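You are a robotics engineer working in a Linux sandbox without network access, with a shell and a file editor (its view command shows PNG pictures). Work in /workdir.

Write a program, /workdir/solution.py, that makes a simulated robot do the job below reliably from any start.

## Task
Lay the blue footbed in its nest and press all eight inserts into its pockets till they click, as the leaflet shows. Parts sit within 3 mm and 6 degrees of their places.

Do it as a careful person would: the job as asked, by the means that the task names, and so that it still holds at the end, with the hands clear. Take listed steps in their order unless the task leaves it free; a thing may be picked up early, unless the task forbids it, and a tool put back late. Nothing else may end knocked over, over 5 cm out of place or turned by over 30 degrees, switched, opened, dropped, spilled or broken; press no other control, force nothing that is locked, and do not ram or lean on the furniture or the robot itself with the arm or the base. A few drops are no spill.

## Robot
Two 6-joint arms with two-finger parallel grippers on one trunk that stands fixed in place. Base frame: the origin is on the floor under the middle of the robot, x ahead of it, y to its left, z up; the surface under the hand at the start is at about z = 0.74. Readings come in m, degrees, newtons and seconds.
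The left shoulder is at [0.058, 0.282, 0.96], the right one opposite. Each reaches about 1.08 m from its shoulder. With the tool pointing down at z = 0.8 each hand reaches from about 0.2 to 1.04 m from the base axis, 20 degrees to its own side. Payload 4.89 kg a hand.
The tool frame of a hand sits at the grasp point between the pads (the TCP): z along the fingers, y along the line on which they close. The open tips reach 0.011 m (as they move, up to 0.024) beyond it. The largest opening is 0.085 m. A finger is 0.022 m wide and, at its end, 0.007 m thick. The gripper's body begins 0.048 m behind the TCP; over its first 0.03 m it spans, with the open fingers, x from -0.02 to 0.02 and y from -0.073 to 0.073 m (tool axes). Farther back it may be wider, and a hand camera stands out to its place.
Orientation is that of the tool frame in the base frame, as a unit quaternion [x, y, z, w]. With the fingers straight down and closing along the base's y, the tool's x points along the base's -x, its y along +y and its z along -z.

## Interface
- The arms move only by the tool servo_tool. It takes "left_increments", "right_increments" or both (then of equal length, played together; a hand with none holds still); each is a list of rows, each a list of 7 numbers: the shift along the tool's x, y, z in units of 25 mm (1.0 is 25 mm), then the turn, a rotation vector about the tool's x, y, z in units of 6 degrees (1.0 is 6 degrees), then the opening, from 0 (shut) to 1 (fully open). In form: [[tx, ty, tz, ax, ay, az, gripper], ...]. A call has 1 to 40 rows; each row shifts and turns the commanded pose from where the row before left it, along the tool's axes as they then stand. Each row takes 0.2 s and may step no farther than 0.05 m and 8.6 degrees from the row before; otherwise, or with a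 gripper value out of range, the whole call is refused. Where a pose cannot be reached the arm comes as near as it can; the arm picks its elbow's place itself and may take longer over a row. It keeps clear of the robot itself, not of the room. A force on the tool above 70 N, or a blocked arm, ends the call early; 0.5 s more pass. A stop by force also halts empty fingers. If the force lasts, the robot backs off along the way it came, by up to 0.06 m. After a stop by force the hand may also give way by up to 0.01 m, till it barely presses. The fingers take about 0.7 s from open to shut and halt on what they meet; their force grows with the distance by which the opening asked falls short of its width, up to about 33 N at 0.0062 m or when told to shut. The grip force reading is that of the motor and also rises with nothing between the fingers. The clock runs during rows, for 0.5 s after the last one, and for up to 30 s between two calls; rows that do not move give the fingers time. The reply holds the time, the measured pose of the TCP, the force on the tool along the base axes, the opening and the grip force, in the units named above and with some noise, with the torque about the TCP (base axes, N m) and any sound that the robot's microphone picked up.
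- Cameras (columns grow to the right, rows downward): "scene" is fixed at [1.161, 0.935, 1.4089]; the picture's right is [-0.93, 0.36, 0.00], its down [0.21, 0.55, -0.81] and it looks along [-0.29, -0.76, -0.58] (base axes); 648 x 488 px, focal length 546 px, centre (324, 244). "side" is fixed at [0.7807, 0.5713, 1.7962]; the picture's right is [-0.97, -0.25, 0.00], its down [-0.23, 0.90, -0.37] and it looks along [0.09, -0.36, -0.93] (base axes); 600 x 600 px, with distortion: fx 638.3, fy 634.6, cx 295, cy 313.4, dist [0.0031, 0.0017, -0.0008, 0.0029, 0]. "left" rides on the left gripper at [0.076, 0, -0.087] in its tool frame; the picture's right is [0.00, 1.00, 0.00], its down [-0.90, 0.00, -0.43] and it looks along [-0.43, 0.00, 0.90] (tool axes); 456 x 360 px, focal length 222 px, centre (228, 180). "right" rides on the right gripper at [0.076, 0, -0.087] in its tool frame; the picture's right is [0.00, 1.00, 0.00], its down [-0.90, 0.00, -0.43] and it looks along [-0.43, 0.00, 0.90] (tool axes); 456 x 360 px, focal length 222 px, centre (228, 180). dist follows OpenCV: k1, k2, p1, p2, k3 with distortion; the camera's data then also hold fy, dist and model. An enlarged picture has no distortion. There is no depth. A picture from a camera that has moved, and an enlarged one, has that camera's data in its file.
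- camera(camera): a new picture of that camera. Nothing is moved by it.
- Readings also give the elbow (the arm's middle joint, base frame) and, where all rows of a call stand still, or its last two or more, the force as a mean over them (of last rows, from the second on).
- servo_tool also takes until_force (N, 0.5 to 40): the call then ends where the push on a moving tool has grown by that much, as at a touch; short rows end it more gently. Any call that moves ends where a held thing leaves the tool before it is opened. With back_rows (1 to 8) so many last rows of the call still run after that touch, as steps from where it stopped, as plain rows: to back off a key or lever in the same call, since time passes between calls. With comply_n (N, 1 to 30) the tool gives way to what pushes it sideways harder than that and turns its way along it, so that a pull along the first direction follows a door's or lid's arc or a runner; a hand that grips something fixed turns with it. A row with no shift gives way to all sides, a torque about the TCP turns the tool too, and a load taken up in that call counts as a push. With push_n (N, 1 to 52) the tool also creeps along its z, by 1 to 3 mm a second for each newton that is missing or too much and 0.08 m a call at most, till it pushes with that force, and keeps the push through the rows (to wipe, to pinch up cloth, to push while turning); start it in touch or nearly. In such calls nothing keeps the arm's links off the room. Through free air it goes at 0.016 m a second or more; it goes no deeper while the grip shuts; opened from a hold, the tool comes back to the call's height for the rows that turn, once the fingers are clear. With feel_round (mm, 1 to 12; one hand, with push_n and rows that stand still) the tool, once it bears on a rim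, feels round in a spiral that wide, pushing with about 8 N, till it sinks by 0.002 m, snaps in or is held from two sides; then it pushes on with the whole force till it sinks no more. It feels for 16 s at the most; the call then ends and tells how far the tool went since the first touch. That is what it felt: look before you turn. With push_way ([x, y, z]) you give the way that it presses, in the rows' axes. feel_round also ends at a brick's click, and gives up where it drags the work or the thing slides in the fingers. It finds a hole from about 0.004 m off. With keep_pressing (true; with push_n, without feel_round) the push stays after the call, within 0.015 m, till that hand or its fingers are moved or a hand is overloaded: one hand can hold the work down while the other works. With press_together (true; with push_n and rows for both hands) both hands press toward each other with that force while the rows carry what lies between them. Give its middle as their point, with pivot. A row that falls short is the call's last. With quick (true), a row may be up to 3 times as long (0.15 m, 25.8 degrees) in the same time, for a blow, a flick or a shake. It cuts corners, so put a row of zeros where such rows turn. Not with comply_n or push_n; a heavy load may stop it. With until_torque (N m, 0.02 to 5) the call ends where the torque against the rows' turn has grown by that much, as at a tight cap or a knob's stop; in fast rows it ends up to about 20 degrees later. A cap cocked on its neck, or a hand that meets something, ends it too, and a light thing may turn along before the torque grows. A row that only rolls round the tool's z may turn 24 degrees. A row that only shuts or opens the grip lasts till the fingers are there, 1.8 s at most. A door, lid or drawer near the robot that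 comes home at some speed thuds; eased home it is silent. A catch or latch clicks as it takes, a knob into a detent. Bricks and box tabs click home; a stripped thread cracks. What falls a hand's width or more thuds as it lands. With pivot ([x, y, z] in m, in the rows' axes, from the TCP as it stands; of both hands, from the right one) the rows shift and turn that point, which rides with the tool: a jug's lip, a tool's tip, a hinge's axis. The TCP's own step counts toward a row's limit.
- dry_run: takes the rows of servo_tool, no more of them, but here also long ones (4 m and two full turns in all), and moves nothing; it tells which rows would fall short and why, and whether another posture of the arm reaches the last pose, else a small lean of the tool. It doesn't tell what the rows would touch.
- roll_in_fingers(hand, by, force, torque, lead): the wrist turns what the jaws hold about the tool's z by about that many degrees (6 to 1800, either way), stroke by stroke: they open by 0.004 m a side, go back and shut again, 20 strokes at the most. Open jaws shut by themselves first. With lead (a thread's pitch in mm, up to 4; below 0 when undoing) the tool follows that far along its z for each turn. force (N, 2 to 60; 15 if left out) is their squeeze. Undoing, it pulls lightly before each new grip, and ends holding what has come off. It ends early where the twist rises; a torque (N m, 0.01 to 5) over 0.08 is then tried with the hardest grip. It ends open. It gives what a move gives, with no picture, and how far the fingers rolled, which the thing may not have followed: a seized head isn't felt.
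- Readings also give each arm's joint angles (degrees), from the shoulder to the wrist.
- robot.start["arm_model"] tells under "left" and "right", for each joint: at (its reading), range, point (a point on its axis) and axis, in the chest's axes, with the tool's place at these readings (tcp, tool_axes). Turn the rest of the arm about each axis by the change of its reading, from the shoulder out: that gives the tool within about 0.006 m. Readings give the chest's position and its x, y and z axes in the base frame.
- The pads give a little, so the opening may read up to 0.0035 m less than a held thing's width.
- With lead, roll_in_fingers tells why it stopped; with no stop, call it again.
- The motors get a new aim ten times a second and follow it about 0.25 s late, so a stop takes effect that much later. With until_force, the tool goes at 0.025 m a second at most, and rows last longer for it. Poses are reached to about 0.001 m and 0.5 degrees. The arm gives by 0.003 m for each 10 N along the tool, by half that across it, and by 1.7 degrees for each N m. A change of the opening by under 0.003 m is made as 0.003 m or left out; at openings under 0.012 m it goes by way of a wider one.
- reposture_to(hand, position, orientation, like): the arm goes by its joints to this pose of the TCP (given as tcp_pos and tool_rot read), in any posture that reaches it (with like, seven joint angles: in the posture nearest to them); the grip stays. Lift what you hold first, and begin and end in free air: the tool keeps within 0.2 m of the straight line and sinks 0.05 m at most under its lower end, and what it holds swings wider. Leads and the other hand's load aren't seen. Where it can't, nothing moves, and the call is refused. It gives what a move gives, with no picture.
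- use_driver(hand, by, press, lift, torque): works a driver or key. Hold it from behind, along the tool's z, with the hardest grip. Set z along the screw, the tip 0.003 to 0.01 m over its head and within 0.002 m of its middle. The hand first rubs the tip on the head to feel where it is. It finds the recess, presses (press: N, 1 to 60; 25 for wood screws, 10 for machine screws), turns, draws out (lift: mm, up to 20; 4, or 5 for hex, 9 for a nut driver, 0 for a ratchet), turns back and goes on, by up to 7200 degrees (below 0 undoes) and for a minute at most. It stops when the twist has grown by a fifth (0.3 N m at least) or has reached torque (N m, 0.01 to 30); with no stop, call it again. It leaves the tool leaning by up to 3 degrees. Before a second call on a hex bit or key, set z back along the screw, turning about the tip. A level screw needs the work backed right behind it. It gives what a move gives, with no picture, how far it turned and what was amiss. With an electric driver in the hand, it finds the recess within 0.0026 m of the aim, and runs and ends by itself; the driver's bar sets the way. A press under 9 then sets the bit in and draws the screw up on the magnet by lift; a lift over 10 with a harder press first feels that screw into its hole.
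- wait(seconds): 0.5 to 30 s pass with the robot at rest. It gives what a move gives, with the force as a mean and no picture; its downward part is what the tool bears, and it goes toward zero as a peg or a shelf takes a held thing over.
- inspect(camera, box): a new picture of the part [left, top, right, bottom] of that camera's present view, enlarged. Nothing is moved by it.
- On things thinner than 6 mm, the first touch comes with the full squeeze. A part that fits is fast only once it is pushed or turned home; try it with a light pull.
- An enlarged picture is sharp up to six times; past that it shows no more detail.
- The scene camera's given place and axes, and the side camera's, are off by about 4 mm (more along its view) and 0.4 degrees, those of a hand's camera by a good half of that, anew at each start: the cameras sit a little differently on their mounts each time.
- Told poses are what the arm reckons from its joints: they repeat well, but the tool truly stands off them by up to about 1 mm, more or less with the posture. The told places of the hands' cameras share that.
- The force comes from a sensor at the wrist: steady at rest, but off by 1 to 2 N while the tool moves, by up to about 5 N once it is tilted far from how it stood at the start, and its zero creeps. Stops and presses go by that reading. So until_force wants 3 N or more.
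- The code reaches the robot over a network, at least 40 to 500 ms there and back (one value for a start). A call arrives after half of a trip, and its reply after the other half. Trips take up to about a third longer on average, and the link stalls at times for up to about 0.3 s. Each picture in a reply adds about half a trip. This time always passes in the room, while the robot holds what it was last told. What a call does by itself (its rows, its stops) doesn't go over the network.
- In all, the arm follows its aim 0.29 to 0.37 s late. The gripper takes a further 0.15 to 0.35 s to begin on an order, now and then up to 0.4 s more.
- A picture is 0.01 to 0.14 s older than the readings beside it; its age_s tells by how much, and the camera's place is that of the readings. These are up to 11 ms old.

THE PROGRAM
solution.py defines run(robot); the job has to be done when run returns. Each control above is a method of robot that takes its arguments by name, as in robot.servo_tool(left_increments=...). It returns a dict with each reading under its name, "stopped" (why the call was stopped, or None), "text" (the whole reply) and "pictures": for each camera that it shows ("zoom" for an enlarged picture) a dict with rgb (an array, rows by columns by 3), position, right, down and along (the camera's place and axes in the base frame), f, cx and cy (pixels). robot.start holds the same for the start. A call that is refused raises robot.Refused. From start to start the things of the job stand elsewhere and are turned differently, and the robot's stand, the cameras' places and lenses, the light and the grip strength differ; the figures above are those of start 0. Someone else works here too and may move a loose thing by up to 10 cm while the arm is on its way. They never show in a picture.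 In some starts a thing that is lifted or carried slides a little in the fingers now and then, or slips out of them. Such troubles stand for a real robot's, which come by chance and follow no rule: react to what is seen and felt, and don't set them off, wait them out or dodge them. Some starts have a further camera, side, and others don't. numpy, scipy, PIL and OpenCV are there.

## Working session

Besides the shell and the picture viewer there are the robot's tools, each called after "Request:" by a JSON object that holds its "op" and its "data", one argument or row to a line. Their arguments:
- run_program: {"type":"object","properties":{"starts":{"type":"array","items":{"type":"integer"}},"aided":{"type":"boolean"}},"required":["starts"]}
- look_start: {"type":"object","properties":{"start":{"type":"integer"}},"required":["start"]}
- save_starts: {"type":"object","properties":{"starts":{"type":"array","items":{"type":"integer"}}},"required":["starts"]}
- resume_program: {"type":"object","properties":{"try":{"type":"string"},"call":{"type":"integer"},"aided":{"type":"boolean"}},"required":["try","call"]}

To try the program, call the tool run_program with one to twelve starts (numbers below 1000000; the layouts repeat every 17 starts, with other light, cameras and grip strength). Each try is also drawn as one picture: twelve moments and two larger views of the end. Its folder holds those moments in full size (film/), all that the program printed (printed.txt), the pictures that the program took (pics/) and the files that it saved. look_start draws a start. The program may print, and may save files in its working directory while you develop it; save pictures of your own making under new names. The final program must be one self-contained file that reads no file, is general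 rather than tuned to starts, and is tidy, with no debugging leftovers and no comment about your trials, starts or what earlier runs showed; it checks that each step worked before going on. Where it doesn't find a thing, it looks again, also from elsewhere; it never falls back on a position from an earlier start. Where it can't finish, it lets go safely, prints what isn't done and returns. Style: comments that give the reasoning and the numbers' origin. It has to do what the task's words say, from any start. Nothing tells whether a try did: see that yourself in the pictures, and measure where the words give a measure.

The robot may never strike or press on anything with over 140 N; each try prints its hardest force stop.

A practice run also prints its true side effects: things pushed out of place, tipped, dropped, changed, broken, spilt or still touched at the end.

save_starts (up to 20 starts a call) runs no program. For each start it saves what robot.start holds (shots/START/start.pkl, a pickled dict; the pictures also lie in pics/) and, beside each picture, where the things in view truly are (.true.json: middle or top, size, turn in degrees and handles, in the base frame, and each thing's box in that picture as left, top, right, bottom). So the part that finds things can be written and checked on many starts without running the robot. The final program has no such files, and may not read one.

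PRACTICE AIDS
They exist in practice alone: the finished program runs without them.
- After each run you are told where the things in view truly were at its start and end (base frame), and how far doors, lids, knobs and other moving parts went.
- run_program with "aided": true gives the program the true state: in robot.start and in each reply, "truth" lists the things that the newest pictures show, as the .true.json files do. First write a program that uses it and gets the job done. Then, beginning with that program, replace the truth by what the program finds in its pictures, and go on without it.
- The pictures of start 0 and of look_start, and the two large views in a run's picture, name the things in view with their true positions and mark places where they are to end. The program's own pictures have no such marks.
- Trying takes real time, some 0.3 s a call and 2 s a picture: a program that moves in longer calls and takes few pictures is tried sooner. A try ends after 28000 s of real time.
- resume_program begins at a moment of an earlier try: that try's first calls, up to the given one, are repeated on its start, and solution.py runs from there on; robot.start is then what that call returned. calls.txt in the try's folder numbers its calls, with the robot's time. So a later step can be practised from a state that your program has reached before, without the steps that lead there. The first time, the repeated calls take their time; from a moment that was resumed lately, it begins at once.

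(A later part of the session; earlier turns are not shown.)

```bash
cd /workdir && sed -n 1070,1480p solution.py
```

```text
# ---------------------------------------------------------------------------------- handling
CRUISE = 0.04   # over the table: the tallest things on it, a seated plug or a leaning rib, reach 0.03


class Setback(Exception):
    """A step didn't work out; it is begun again from a fresh look."""


class Hand:
    """Moves the left hand about the room, takes parts and puts them down."""

    def __init__(self, arm, eye, room):
        self.arm, self.eye, self.room = arm, eye, room
        self.part = self.grip = None    # the load
        self.held = self.origin = None  # its pose in the tool frame, and where it was taken

    def points(self):
        points = hand_points(self.arm.jaws)
        return np.vstack([points, self.held @ self.part.corners]) if self.part else points

    def aloft(self, pose):
        """The pose, raised if need be until the hand and its load pass over everything."""
        return pose.raised(max(0.0, self.room.table + CRUISE - (pose @ self.points())[:, 2].min()))

    def within_bounds(self, pose):
        """The pose, drawn toward the shoulder until it is in reach and clear of the leaflet."""
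        pose = self.aloft(pose)
        for _ in range(50):
            if self.arm.posture(pose)[0] < MOST_STRETCH and self.room.clear_of_leaflet(pose @ self.points()):
                break
            pose = pose.shifted(5 * MM * direction(heading(self.arm.base - pose.t)))
        return pose

    def move(self, *goals, step=0.02):
        if not self.arm.line(*goals, step=step):
            raise Setback(f"the move was cut short ({self.arm.stopped})")

    def travel(self, goal):
        """Up, and across to above the goal; the wrist turns the way that its last joint allows."""
        arm = self.arm
        start, end = self.aloft(arm.aim), self.aloft(goal)
        roll = arm.posture(end)[1] - arm.posture(start)[1]
        spin = roll + wrap(end.yaw - start.yaw - roll)
        unspun = Pose(end.t, turn(-spin * UP) @ end.R)
        step = 0.03 if self.part else 0.045
        count = int(max(np.linalg.norm(end.t - start.t) / (0.9 * step), abs(spin) / 6.5)) + 1
        # Standing for a row at the top keeps the lagging arm from cutting the corner.
        way = [start, start] if start.t[2] > arm.aim.t[2] + MM else []
        for share in np.arange(1, count) / count:
            pose = start.toward(unspun, share)
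            way.append(self.within_bounds(Pose(pose.t, turn(share * spin * UP) @ pose.R)))
        self.move(*way, end, step=step)
        arm.trust_reading()
        if np.linalg.norm(arm.pose.t - end.t) > 2 * MM:
            self.move(end)
        if self.part:
            self.check_load()

    def look_from(self, point, distance, side):
        """Brings the camera to that distance from the point, turned by `side` degrees round it.

        Far points are looked at with the hand leaning outward, which reaches farther.
        """
        yaw = heading(point - self.arm.base) + 8 + side
        for lean in range(0, 36, 5):
            R = pointing_down(yaw, lean)
            camera = Pose(R=R) @ self.eye.in_tool
            pose = Pose(point - distance * camera.R[:, 2] - camera.t, R)
            if self.room.allows(pose):
                break
        self.arm.jaws = FULLY_OPEN
        self.travel(self.within_bounds(pose))

    def picture(self, part, pose, margin=0.015):
        return self.eye.wide() if part.radius > 0.1 else self.eye.close(pose.t, part.radius + margin)

    def take(self, part, pose, plan):
        """Takes the part, after a last look from just above it: it may have been moved."""
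        arm, grip = self.arm, plan.grip
        arm.jaws = grip.open
        back = grip.place.R[:, 2]
        self.travel(pose @ Pose(0.025 * back) @ plan.hold)
        view = self.picture(part, pose)
        # A pocket hides the foot, and what is stuck in one stands at a height of its own.
        for edges, height in ((part.all_edges, 0.2), (part.edges, 0.2), (part.edges, 2)):
            seen, share = fit(edges, pose, within(3, height, 0.2, 3 if part.twins else 0.01), [view], 3 * MM)
            if share > 0.55:
                break
        if share < 0.5:
            raise Setback("it is no longer where it was seen")
        tool = seen @ plan.hold
        self.move(seen @ Pose(0.012 * back) @ plan.hold)
        if arm.feel(tool, force=4) and np.linalg.norm(arm.pose.t - tool.t) > 1.5 * MM:
            raise Setback("a finger met something on the way down")
        if grip.dig:
            self.move(tool.raised(-grip.dig), step=2 * MM)
        arm.set_jaws(grip.shut)
        if not arm.gripping:
            arm.set_jaws(grip.open)
            raise Setback("the fingers closed on nothing")
        # Closing centres the part between the pads.
        held = arm.pose.inverse() @ seen
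        self.part, self.grip, self.origin = part, grip, seen
        self.held = held.shifted([0, -(held @ grip.place.t)[1], 0])
        self.move(self.aloft(arm.aim), step=0.008)
        self.check_load()

    def check_load(self):
        if not self.arm.gripping:
            raise Setback("it slipped out of the fingers")

    def measure_load(self, view):
        """Updates the load's pose in the fingers, and returns its corners in the room.

        It is squashed to about the opening. The pads keep it centred and square between them,
        but it may have slid along them or swung about the closing line: a little, or else a lot.
        """
        part, to_part = self.part, self.held.inverse()
        scales = np.unique(np.minimum((self.arm.opening + MM * np.arange(-1.5, 3)) / self.grip.width, 1))
        shapes = [part.all_edges.squashed(to_part.t, to_part.R[:, 1], scale) for scale in scales]
        expected = view.tool @ self.held
        axes, yaw = expected.R @ self.grip.place.R, 2 if part.twins else 0.01
        # Only the footbed is long enough for one view to tell a slide downward from one along the pads.
        sag = 2 if part is FOOTBED else 0.3
        little = within((2, 0.4), 0.3, (0.5, 1.5), yaw, axes)
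        much = within((6, 0.6), sag, (2, 10), 3 * yaw, axes)

        def best(stiffness, *searches):
            return max((fit(shape, expected.raised(-down * MM), stiffness, [view], reach * MM)
                        for shape in shapes for down, reach in searches), key=share_of)

        # A search that is longer than the side wall looks may take its foot for the top edge, so
        # short ones are tried too. The freer fit always agrees better; it has to make a real difference.
        kept, slid = best(little, (0, 1.2), (0, 3)), best(much, (0, 3), (0, 8), (1.5 * sag, 1.2))
        apart = np.linalg.norm(slid[0] @ part.corners - kept[0] @ part.corners, axis=1).max()
        pose, share = slid if apart > MM and share_of(slid) > share_of(kept) + 0.1 else kept
        if share < 0.45:
            raise Setback("its place in the fingers can't be made out")
        self.held = view.tool.inverse() @ pose
        return pose @ part.corners

    def tool_for(self, goal):
        return goal @ self.held.inverse()

    def lower(self, goal):
        """Lowers the load to the goal, feeling for the last part. Returns by how much it fell short."""
        tool = self.tool_for(goal)
        self.move(tool.raised(0.012))
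        self.arm.feel(tool)
        self.check_load()
        return (self.arm.pose @ self.held).t[2] - goal.t[2]

    def let_go(self):
        """Opens a little, so as not to brush the neighbours, and rises. Returns the part's pose."""
        pose = self.arm.pose @ self.held
        self.arm.set_jaws(self.grip.loose)
        self.part = None
        self.move(self.aloft(self.arm.aim.raised(0.02)))
        return pose

    def set_down(self, goal):
        self.travel(self.tool_for(goal))
        self.lower(goal.raised(-MM))
        return self.let_go()

    def touch(self, points):
        """Sets the shut fingers on one of the points, as upright as it can. Returns the height felt."""
        self.arm.jaws = 0.0
        tools = [fingertips_on(point, heading(point - self.arm.base), lean, 0.0)
                 for lean in range(0, 30, 2) for point in points]
        tool = next(filter(self.room.allows, tools), tools[-1])
        self.travel(tool)
        self.move(tool.raised(0.012))
        if not self.arm.feel(tool.raised(-0.012)):
            raise Setback("there was nothing to touch")
        return points[0][2] + self.arm.pose.t[2] - tool.t[2]


# --------------------------------------------------------------------------------------- job
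TABLE = 0.74    # as told; the height that is worked with is felt on the nest
# Hand poses from which the camera covers the table; 1.06 m is over the leaflet's top edge.
SURVEYS = [
    [Pose([0.62, 0.12, 1.08], pointing_down(0, -8)), Pose([0.80, 0.05, 1.06], pointing_down(0)),
     Pose([0.88, 0.38, 1.06], pointing_down(0, 10))],
    [Pose([0.85, 0.55, 1.06], pointing_down(-40, 10)), Pose([0.65, 0.35, 1.06], pointing_down(-40)),
     Pose([0.60, 0.00, 1.06], pointing_down(-40))],
]
OUTLOOK = Pose([0.70, 0.12, 1.08], pointing_down(-10, 35))  # shows what stands at the table's far side
PARKED = [0.36, -0.36, 1.08]    # the right hand, out of the left one's way and view
# Heights over the table on which things lie flat.
FOOTBED_LEVELS = [0, BOARD.thick, NEST_PLATE.thick, FOOTBED_BOARD.thick]
INSERT_LEVELS = [0, BOARD.thick, NEST_PLATE.thick, NEST_PLATE.thick + FOOTBED.thick - POCKET_DEPTH,
                 NEST_PLATE.thick + FOOTBED.thick]
ROUNDS = 20     # allowed for each step; bringing a part nearer or turning it over takes one


def misfit(pose, home, part):
    """How far a part is from its home: sideways and up (m), in yaw and in tilt (degrees)."""
    off = home.inverse() @ pose
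    yaw = min(abs(wrap(off.yaw - twin)) for twin in part.twins) if part.twins else 0.0
    return np.hypot(*off.t[:2]), off.t[2], yaw, off.tilt


def away(point, others, distance=0.012):
    """Whether the point is, seen from above, that far from all the others."""
    return all(np.linalg.norm((point - other)[:2]) > distance for other in others)


def resting(part, pose, z):
    """The pose, raised or lowered so that the part's lowest point is at the height z."""
    return pose.raised(z - (pose @ part.corners)[:, 2].min())


class Job:
    def __init__(self, robot):
        self.robot = robot
        self.arm = Arm(robot, "left")
        self.eye = Eye(self.arm)
        self.room = Room(self.arm, TABLE)
        self.hand = Hand(self.arm, self.eye, self.room)
        self.prepared = False
        self.nest = None        # the pose of its plate, while that is known
        self.bed = None         # the footbed's pose, while it is known to lie in the nest
        self.seated = []        # the slots that are done
        self.clicked = set()    # the slots whose inserts were heard to snap
        self.stubborn = None    # the slot that has just been pressed in vain
        self.upended = None     # a rib that isn't right side up: where it lies, which way its top faces
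        self.doubts = 0         # looks in a row that haven't found the footbed in its nest
        self.views = []         # the latest survey
        self.cast = np.zeros(2)
        self.last_seen = {}     # by part
        self.shunned = []       # holds that have failed, as (part, tool pose)
        self.slides = collections.Counter()     # by slot
        self.setbacks = 0

    # Finding things

    def survey(self, poses):
        self.arm.jaws, self.views = FULLY_OPEN, []
        for pose in poses:
            self.hand.travel(pose)
            self.views.append(self.eye.wide())
        self.cast = colour_cast(self.views)

    def places_like(self, part, views, floor, z=None):
        """Where these wide views show something like the part, best first."""
        found = []
        for score, pose in best_places(views, part, z or self.usual_height(part), self.cast, 5):
            if score > floor and away(pose.t, [other.t for other in found]):
                found.append(pose)
        return found

    def usual_height(self, part):
        return self.room.table + {FOOTBED: 0.02, NEST_MARK: NEST_PLATE.thick}.get(part, 0.014)

    def leads(self, part):
        """Places worth a closer look: where it was last, then what old and new surveys show."""
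        if part in self.last_seen:
            yield self.last_seen[part].t
        given = []
        for poses in [None] + SURVEYS:
            if poses:
                self.survey(poses)
            # What is only faintly like it has to wait until the table has been surveyed anew.
            found = self.places_like(part, self.views, FAINT if poses or part is NEST_MARK else LIKELY)
            found = [pose.t for pose in found if away(pose.t, given)][:3]
            given += found
            yield from found

    def sightings(self, part, distance, side):
        """Brings the camera before one thing after another that looks like the part from close by."""
        tried = []
        for lead in self.leads(part):
            self.hand.look_from(lead, distance, side)
            around = self.eye.wide()
            hits = [hit for hit in self.places_like(part, [around], FAINT, lead[2]) if away(hit.t, tried)]
            for hit in sorted(hits, key=lambda hit: away(hit.t, [lead], 0.02))[:3]:
                if tried or away(hit.t, [lead], 0.02):
                    self.hand.look_from(hit.t, distance, side)
                    around = self.eye.wide()
                tried.append(hit.t)
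                yield hit, around

    def locate(self, part):
        """Finds a part and measures it from two sides. Returns its shape as it lies, pose and views."""
        distance = 0.27 if part is FOOTBED else 0.2
        side = (0, 25, -25)[self.setbacks % 3]  # new sides after each setback
        done = [slot for slot in self.seated if slot.part is part]
        covers = [self.bed @ slot.place @ lift(part.outline) for slot in done]
        for near, around in self.sightings(part, distance, side - 28):
            views = [around if part is FOOTBED else self.hand.picture(part, near, 0.02)]
            self.hand.look_from(near.t, distance, side + 28)
            views.append(self.hand.picture(part, near, 0.02))
            guesses = [(shape, shape.all_edges) for shape in part.shapes]
            if self.over(FOOTBED, near):    # a pocket hides the foot
                guesses += [(shape, shape.edges) for shape in part.shapes]
            shape, edges, pose, share = exact_pose(part, guesses, views, near.t, self.cast, covers)
            alike = share > 0.6 and has_colour(shape, pose, views, self.cast)
            if alike and self.stands_out(pose) and not any(self.in_pocket(slot, pose) for slot in done):
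                self.last_seen[part] = pose = self.levelled(shape, edges, pose, share, views)
                self.note_inserts([around], shape, pose)
                return shape, pose, views
        raise Setback("it can't be found")

    def over(self, base, pose):
        """Whether the pose is over the footbed in its nest, or over the nest's plate."""
        return self.bed is not None and base.covers(self.bed.inverse() @ pose.t)

    def stands_out(self, pose):
        """Empty pockets and the nest's rim look like inserts, too, but nothing stands on them."""
        lowest = (NEST_PLATE.thick + FOOTBED.thick + 1.5 * MM if self.over(FOOTBED, pose)
                  else NEST_PLATE.thick + 6 * MM if self.over(NEST_PLATE, pose) else 5 * MM)
        return lowest < pose.t[2] - self.room.table < 0.05

    def levelled(self, part, edges, pose, share, views):
        """Most parts lie flat on something of known height; two views tell it only to a millimetre."""
        most_tilt, levels = (2, FOOTBED_LEVELS) if part is FOOTBED else (6, INSERT_LEVELS)
        if pose.tilt < most_tilt:
            flat, agrees = fit(edges, Pose.flat(pose.t, pose.yaw), within(1, 1, 0.01, 1), views, 2 * MM)
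            if agrees > share - 0.1:
                top = min(self.room.table + part.thick + np.array(levels), key=lambda z: abs(z - flat.t[2]))
                return flat.at_height(top) if abs(top - flat.t[2]) < 2.5 * MM else flat
        return pose

    def find_mark(self):
        """The pose of the mark on the nest."""
        for lead in self.leads(NEST_MARK):
            self.hand.look_from(lead, 0.25, 0)
            view = self.eye.wide()
            covers = [self.last_seen[FOOTBED] @ FOOTBED.corners] if FOOTBED in self.last_seen else []
            stiffness = within(10, 0.3 if self.prepared else 5, 0.2, 4)
            marks = [fit(NEST_MARK.edges, pose, stiffness, [view], 8 * MM, covers)
                     for pose in self.places_like(NEST_MARK, [view], FAINT)]   # it has no colour
            mark, share = max(marks, key=share_of, default=(None, 0))
            if share > 0.65:
                return Pose.flat(mark.t, mark.yaw)
        raise Setback("the nest can't be found")

    # Keeping track of what stands where

    def note_inserts(self, views, wanted=None, at=None, name="inserts"):
        """Enters the loose inserts as obstacles; wide views place them to about 2 mm."""
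        self.room.solids[name] = solids = []
        for part in {slot.part for slot in SLOTS if slot not in self.seated}:
            count = sum(slot.part is part and slot not in self.seated for slot in SLOTS)
            for pose in self.places_like(part, views, LIKELY)[:count]:
                if not wanted or not wanted.covers(at.inverse() @ pose.t):
                    solids.append(Solid(part, pose.raised(3 * MM), 2 * MM))

    def note_bed(self, pose):
        """Seated inserts are entered 1 mm low: a finger that sets a neighbour may come down on them."""
        self.bed = pose
        FOOTBED.fill(self.seated)
        self.room.solids["footbed"] = [] if pose is None else [
            Solid(FOOTBED, pose), *(Solid(slot.part, pose @ slot.place.raised(-MM)) for slot in self.seated)]

    def note_nest(self, pose):
        self.nest = self.last_seen[NEST_MARK] = pose
        self.room.solids["nest"] = [Solid(NEST_PLATE, pose)] + [Solid(PIN, pose @ pin) for pin in PIN_PLACES]
        self.room.ground = np.vstack([self.room.ground, pose @ NEST_PLATE.corners])

    def note_surroundings(self, outlook):
        """Enters the leaflet, the inserts' board, the mat and the crumpled cloth."""
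        room = self.room
        leaflet, share = find_leaflet([outlook] + self.views, room.table)
        if share < 0.4:
            raise Setback("the leaflet, which the hand has to keep clear of, can't be found")
        room.solids["leaflet"] = [Solid(LEAFLET, leaflet)]
        room.table_yaw = leaflet.yaw    # it stands along the table's far side
        room.ground = find_patch(self.views, "mat", room.table, self.cast)
        cloth = find_patch(self.views, "yellow", room.table + 0.02, self.cast)
        if len(cloth):
            middle = cloth.mean(0)
            heap = Part("yellow", resample((cloth - middle)[:, :2], 5 * MM), thick=0.06)
            room.solids["cloth"] = [Solid(heap, Pose(middle).at_height(room.table + heap.thick))]
        board, share = find_board(self.views, room.table + BOARD.thick, self.cast)
        if share > 0.4:
            board = Pose.flat([*board.t[:2], room.table + BOARD.thick], board.yaw)
            room.solids["board"] = [Solid(BOARD, board)]
            room.ground = np.vstack([room.ground, board @ BOARD.corners])

    def free_places(self, part, pose, count, suits=lambda place: True):
        self.note_inserts(self.views, name="inserts in the survey")
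        places = ((cost, place) for cost, place in self.room.free_places(part, pose) if suits(place))
        places = list(itertools.islice(places, count))
        del self.room.solids["inserts in the survey"]
        return places

    def plan(self, part, pose, grips, goals):
        return self.room.plan(pose, grips, goals, [tool for other, tool in self.shunned if other is part])

    def take(self, part, pose, plan):
        """The hold counts as failed until the part has been let go where it should be."""
        if not plan:
            raise Setback("there is no way to take it")
        self.shunned.append((part, pose @ plan.hold))
        self.hand.take(part, pose, plan)

    def bring(self, shape, pose, plan):
        self.take(shape, pose, plan)
        self.last_seen[shape.kind] = self.hand.set_down(plan.goal)
        self.shunned.pop()

    # Getting ready

    def prepare(self):
        """Surveys the table, feels its height on the nest, and calibrates the camera there."""
        hand, eye = self.hand, self.eye
        eye.mount, self.arm.jaws = Pose(), FULLY_OPEN
```

```bash
cd /workdir && sed -n 1480,1801p solution.py
```

```text
        eye.mount, self.arm.jaws = Pose(), FULLY_OPEN
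        hand.travel(OUTLOOK.shifted([0, (0, 0.15, -0.1)[self.setbacks % 3], 0]))
        outlook = eye.wide()
        self.survey(SURVEYS[self.setbacks % 2])
        self.note_surroundings(outlook)
        mark = self.find_mark()
        height = hand.touch(mark @ [[x, 0.005, 0] for x in (0, -0.04, 0.04, -0.08, 0.08)])
        views, self.arm.jaws = [], FULLY_OPEN
        for yaw in (80, 0, -80):
            pose = Pose(mark.t + 0.05 * direction(yaw) + 0.1 * UP, pointing_down(yaw))
            hand.travel(hand.within_bounds(pose))
            views.append(eye.wide())
        mark = eye.calibrate(views, NEST_MARK.edges, mark.at_height(height) @ MARK_PLACE)
        fixed = within(0.1, 0.1, 0.05, 0.05)
        if min(share_of(fit(NEST_MARK.edges, mark, fixed, [view], MM)) for view in views) < 0.6:
            raise Setback("the views of the nest don't agree")
        self.room.table = height - NEST_PLATE.thick
        for view in [outlook] + self.views:
            view.camera = view.told @ eye.mount
        self.note_surroundings(outlook)
        self.note_nest(mark @ MARK_PLACE.inverse())
        self.prepared = True

    # The footbed

    def lay_footbed(self):
        """One round of it: finds it in the nest, or lays it there, or brings it nearer."""
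        room = self.room
        _, pose, views = self.locate(FOOTBED)
        self.doubts = 0 if self.lies_in_nest(pose, views) else self.doubts + 1
        if not self.doubts:
            return
        if self.seated and self.doubts < 4:     # squeezing it would pop the inserts out
            raise Setback("it doesn't seem to lie in its nest")
        if self.nest is None:
            self.note_nest(self.find_mark().at_height(room.table + NEST_PLATE.thick))
        if "footbed's board" not in room.solids:
            room.solids["footbed's board"] = [Solid(FOOTBED_BOARD, pose.raised(-FOOTBED.thick))]
            room.ground = np.vstack([room.ground, pose @ FOOTBED.corners])

        def by_waist(place, most_lean):
            plan = room.plan(place, GRIPS[FOOTBED], [(0, self.nest @ BED_PLACE)])
            return plan if plan and plan.hold.tilt < most_lean else None

        plan = by_waist(pose, 18)
        if plan:
            self.hand.take(FOOTBED, pose, plan)
            self.last_seen[FOOTBED] = self.set_in_nest()
        else:
            places = self.free_places(FOOTBED, pose, 30, lambda place: by_waist(place, 10))
            self.bring(FOOTBED, pose, self.plan(FOOTBED, pose, GRIPS[FOOTBED] + RIM_GRIPS, places))

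    def lies_in_nest(self, pose, views):
        """Whether the plate shows all round the footbed, which lies flat on it between the pins."""
        under = Pose.flat([*pose.t[:2], self.room.table + NEST_PLATE.thick], pose.yaw)
        covers = [pose @ FOOTBED.corners]
        nest, share = fit(NEST_PLATE.edges, under, within(3, 0.3, 0.1, 2), views, 4 * MM, covers)
        side, up, yaw, tilt = misfit(pose, nest @ BED_PLACE, FOOTBED)
        if share < 0.5 or side > 2.5 * MM or abs(up) > 1.7 * MM or yaw > 1.5 or tilt > 1.2:
            return False
        self.note_nest(under)
        self.note_bed(under @ BED_PLACE)
        return True

    def set_in_nest(self):
        """Sets the held footbed between the pins and lets go. Returns where it then lies.

        It hides the nest from straight above, so the last look is from 8 cm to the side.
        """
        hand = self.hand
        for _ in range(3):
            tools = [hand.aloft(hand.tool_for(self.nest @ Pose([0, y, 0.02]))) for y in (0.08, -0.08)]
            hand.travel(min(tools, key=lambda tool: np.linalg.norm(tool.t - self.arm.pose.t)
                            + (not self.room.allows(tool))))
            view = self.eye.wide()
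            mark, share = fit(NEST_MARK.edges, self.nest @ MARK_PLACE, within(3, 0.2, 0.1, 1), [view],
                              4 * MM, [hand.measure_load(view)])
            if share < 0.6:
                self.nest = None
                raise Setback("the nest is no longer where it was")
            home = mark @ MARK_PLACE.inverse() @ BED_PLACE
            hand.travel(hand.tool_for(home))
            hand.measure_load(self.eye.wide())
            if hand.lower(home.raised(-MM)) < 3.5 * MM:     # the pins are 11 mm high
                break
        return hand.let_go()

    def measure_bed(self, view, cover):
        """Takes the footbed's place from the view that shows the insert, so that its errors cancel."""
        pose, share = fit(FOOTBED.all_edges, self.bed, within(2, 0.01, 0.01, 0.5), [view], 3 * MM, [cover])
        if share < 0.5:
            raise Setback("the footbed is no longer where it was")
        self.note_bed(pose)

    # The inserts

    def insert(self, slot):
        """One round of it: sets it and presses it home, or else lays it so that this can be done."""
        part = slot.part
        shape, pose, _ = self.locate(part)
        top = self.top_of(shape, pose)
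        stubborn, self.stubborn = self.stubborn, None
        if top[2] > 0:
            for other in (other for other in SLOTS if other not in (*self.seated, stubborn)):
                if other.part is part and self.in_pocket(other, pose):
                    return self.press(other)
            plan = self.plan(part, pose, GRIPS[part], self.entries(slot))
            if plan:
                self.take(part, pose, plan)
                self.clicked.discard(slot)
                if not self.in_pocket(slot, self.enter(slot, self.bed.inverse() @ plan.goal)):
                    raise Setback("it lies beside its pocket")
                self.shunned.pop()
                return self.press(slot)
        self.rearrange(shape, pose, top)

    def rearrange(self, shape, pose, top):
        """Lays an insert on the bare table, within better reach or with its top nearer to upward."""
        def rolled(start, places):
            return self.room.plan(start, GRIPS[shape], self.rolls(shape, places, top))

        upright, places = top[2] > 0, self.free_places(shape, pose, 60)
        plan = not upright and rolled(pose, places)
        if not upright and not plan:
            places = self.free_places(shape, pose, 60, lambda place: rolled(place, [(0, place)]))
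        plan = plan or self.plan(shape, pose, GRIPS[shape] + TIGHT_GRIPS[shape], places)
        self.bring(shape, pose, plan or self.unwedging(shape, pose, places))
        laid = self.last_seen[shape.kind]
        self.upended = None if upright else (laid.t, laid.R @ top)

    def unwedging(self, shape, pose, places):
        """The plan for an insert that slants too steeply for the hand to follow, as on a pocket's rim.

        It is taken from straight above, and let go still slanting, but short of its tipping point.
        """
        slant = Pose(R=turn(-pose.yaw * UP) @ pose.R)
        goals = [(cost + 4 * share, resting(shape, place.toward(place @ slant, share), self.room.table + MM))
                 for cost, place in places for share in (0.5, 1)]
        grips = [grip.upright(shape, pose) for grip in GRIPS[shape] + TIGHT_GRIPS[shape]]
        return self.plan(shape, pose, grips, goals)

    def top_of(self, shape, pose):
        """Which way the insert's top faces, in the frame of its pose.

        A rib looks the same on both faces, but clicks only right side up. Unless better is known,
        its upper face counts as its top, and one on its side as having rolled off the board.
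        """
        if shape.kind is not RIB_PART:
            return shape.top
        way = UP
        if self.upended and not away(pose.t, [self.upended[0]], 0.025):
            way = self.upended[1]
        elif abs(UP @ pose.R @ shape.top) < 0.3 and "board" in self.room.solids:
            way = self.room.solids["board"][0].side_toward(pose.t)
        return shape.top if way @ pose.R @ shape.top >= 0 else -shape.top

    def rolls(self, shape, places, top):
        """Goals that turn an insert's top a quarter turn upward.

        Taken with the hand leaning one way, it is let go with the hand leaning the other way,
        past its tipping point: about 35 degrees from its side, 55 degrees from a face.
        """
        angles = top[1] * np.array([64, 52]) if top[1] else [-64, 64]
        return [(cost + (gap + 64 - abs(angle)) / 2,
                 resting(shape, place @ Pose(R=turn([angle, 0, 0])), self.room.table + gap * MM))
                for cost, place in places for angle in angles for gap in (2, 4, 6, 8)]

    def tipped(self, slot, pose, degrees, depth=0.0):
        """The pose, tipped so that the hand leans outward, at that depth in the pocket."""
        across = direction(heading(pose.t - self.arm.base) - 90)
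        tipped = Pose(pose.t, turn(degrees * across) @ pose.R)
        return resting(slot.part, tipped, self.bed.t[2] + slot.rim - depth)

    def entries(self, slot):
        """Poses in which the insert may be let go, with their costs.

        Best is level and 1 mm into the pocket or more. For a far pocket it may be tipped
        outward with the hand, and next to seated inserts it may have to drop from the rim.
        """
        home = self.bed @ slot.place
        return [(2 * tip + 6 * (1 - depth), self.tipped(slot, home @ Pose(R=turn(yaw * UP)), tip, depth * MM))
                for yaw in slot.part.twins or range(0, 360, 15) for tip in (0, 3, 6) for depth in (1, 0)]

    def enter(self, slot, place):
        """Sets the held insert into its pocket and lets go. Returns where it then lies.

        `place` is the planned pose in the footbed's frame. Where the insert lands on the rim,
        it is tried again a little to each side, along the pads, where the camera is least sure.
        """
        arm, hand, part = self.arm, self.hand, slot.part
        for aside in (0, 0.7 * MM, -0.7 * MM, 0):
            hand.travel(hand.tool_for(self.bed @ place))
            view = self.eye.close((self.bed @ place).t + 0.008 * UP, 0.055)
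            before = hand.held
            self.measure_bed(view, hand.measure_load(view))
            shift, spin = hand.held.offset_from(before)
            # The view doesn't tell which way along the pads it went; a fresh grip is surer than a guess.
            if (np.hypot(*shift[::2]) > 1.3 * MM or abs(spin[1]) > 8) and self.slides[slot] < 2:
                self.slides[slot] += 1
                raise Setback("it has slid in the fingers")
            goal = (self.bed @ place).shifted(aside * arm.aim.R[:, 0])
            rims = [self.tipped(slot, goal, tip) for tip in (0, 2, 4)]
            rim = next((rim for rim in rims if arm.reaches(hand.tool_for(rim))), rims[-1])
            # As deep as the fingers allow, but short of the snap.
            fingers = hand.tool_for(rim) @ hand_points(arm.jaws, hand.grip.loose)
            depth = np.clip(self.room.gap(fingers) - 0.5 * MM, MM, slot.rim + 3.5 * MM)
            sunk = depth - hand.lower(rim.raised(-depth))
            if sunk < -3 * MM:
                raise Setback("it can't be brought down to its pocket")
            if sunk > min(0.7 * MM, depth - 0.6 * MM):
                break
        pose = self.last_seen[part] = hand.let_go()
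        view = hand.picture(part, pose, 0.025)
        # It has dropped to its snap, or else it has stayed where it was let go.
        priors = pose.at_height((self.bed @ slot.place).t[2] + SNAP), pose
        stiffness = within(1.5, 1, 4, 3 if part.twins else 0.01)
        pose, share = max((fit(part.edges, prior, stiffness, [view], 3 * MM) for prior in priors),
                          key=share_of)
        if share < 0.5:
            raise Setback("it isn't where it was let go")
        self.measure_bed(view, pose @ part.corners)
        return pose

    def in_pocket(self, slot, pose):
        side, up, yaw, tilt = misfit(pose, self.bed @ slot.place, slot.part)
        return side < 2.5 * MM and up < POCKET_DEPTH + 2 * MM and yaw < 5 and tilt < 15

    def press(self, slot):
        """Presses on the insert's middle with the fingertips, harder each time, until it snaps."""
        arm, home = self.arm, self.bed @ slot.place
        arm.jaws = 0.024 if slot.part is RING_PART else 0.0     # the ring is pressed on both sides
        roll = arm.posture(arm.aim)[1]
        tools = [fingertips_on(home.t, yaw, lean, arm.jaws)
                 for yaw in range(0, 360, 15) for lean in range(0, 33, 2)]
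        tool = min(tools, key=lambda tool: self.room.trouble(tool, arm.jaws) + tool.tilt / 4
                   + abs(arm.posture(tool)[1] - roll) / 200)
        self.hand.travel(tool)
        self.hand.move(tool.raised(0.012))
        for force in (18, 32):
            arm.feel(tool.raised(-0.012), force)
            if arm.heard("snap", "click"):
                self.clicked.add(slot)
                break
        proud = arm.pose.t[2] - tool.t[2]
        self.hand.move(self.hand.aloft(tool))
        if slot not in self.clicked:
            self.stubborn = slot
            if slot.part is RIB_PART and proud < SNAP / 2:  # it went down with nothing to snap past
                self.upended = home.t, -UP
            raise Setback("it didn't click")
        if abs(proud) > 1.25 * SNAP:
            raise Setback("it isn't down in its pocket")
        self.upended = None
        self.seated.append(slot)
        self.last_seen.pop(slot.part, None)
        # After the last insert the footbed is looked at once more.
        self.note_bed(self.bed if len(self.seated) < len(SLOTS) else None)

    # The whole

    def clear_hand(self):
        """Puts back what the hand still holds after a setback, and rises."""
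        hand, arm = self.hand, self.arm
        if hand.part:
            part = hand.part.kind
            self.last_seen[part] = (hand.set_down(hand.origin) if arm.gripping
                                    else (arm.pose @ hand.held).at_height(self.usual_height(part)))
            hand.part = None
        hand.move(hand.aloft(arm.aim))

    def next_step(self):
        if self.arm.heard("pop"):   # an insert has come loose, so all are pressed again
            self.seated.clear()
            self.note_bed(None)
        if not self.prepared:
            return "find the nest", self.prepare
        if self.bed is None:
            return "lay the footbed in its nest", self.lay_footbed
        for slot in SLOTS:
            if slot not in self.seated:
                return f"press in the {slot.name}", functools.partial(self.insert, slot)
        return None, None

    def work(self):
        """Does the steps in their order. Returns the step at which it had to give up, or None."""
        rounds, tidy = collections.Counter(), True
        while True:
            name, step = self.next_step()
            if step is None or rounds[name] == ROUNDS:
                return name
            rounds[name] += 1
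            try:
                if not tidy:
                    self.clear_hand()
                tidy = False
                step()
                tidy = True
            except Exception as setback:    # also a refused call, or a picture that upsets a fit
                print(f"To {name}: {setback}.")
                self.setbacks += 1
                self.arm.aim = self.arm.pose
                self.note_bed(None)     # it may have been moved, so it is looked at again
            if self.bed:
                rounds["lay the footbed in its nest"] = 0

    def withdraw(self):
        try:
            self.clear_hand()
            self.hand.travel(SURVEYS[0][0])
        except Exception as setback:
            print(f"To withdraw the hand: {setback}.")


def run(robot):
    right = Arm(robot, "right")
    right.line(Pose(PARKED, right.pose.R), step=0.045)
    job = Job(robot)
    undone = job.work()
    job.withdraw()
    missing = ", ".join(slot.name for slot in SLOTS if slot not in job.seated)
    print(f"Could not {undone}. Inserts not pressed in: {missing or 'none'}." if undone
          else "The footbed lies in its nest with all eight inserts clicked home.")
```

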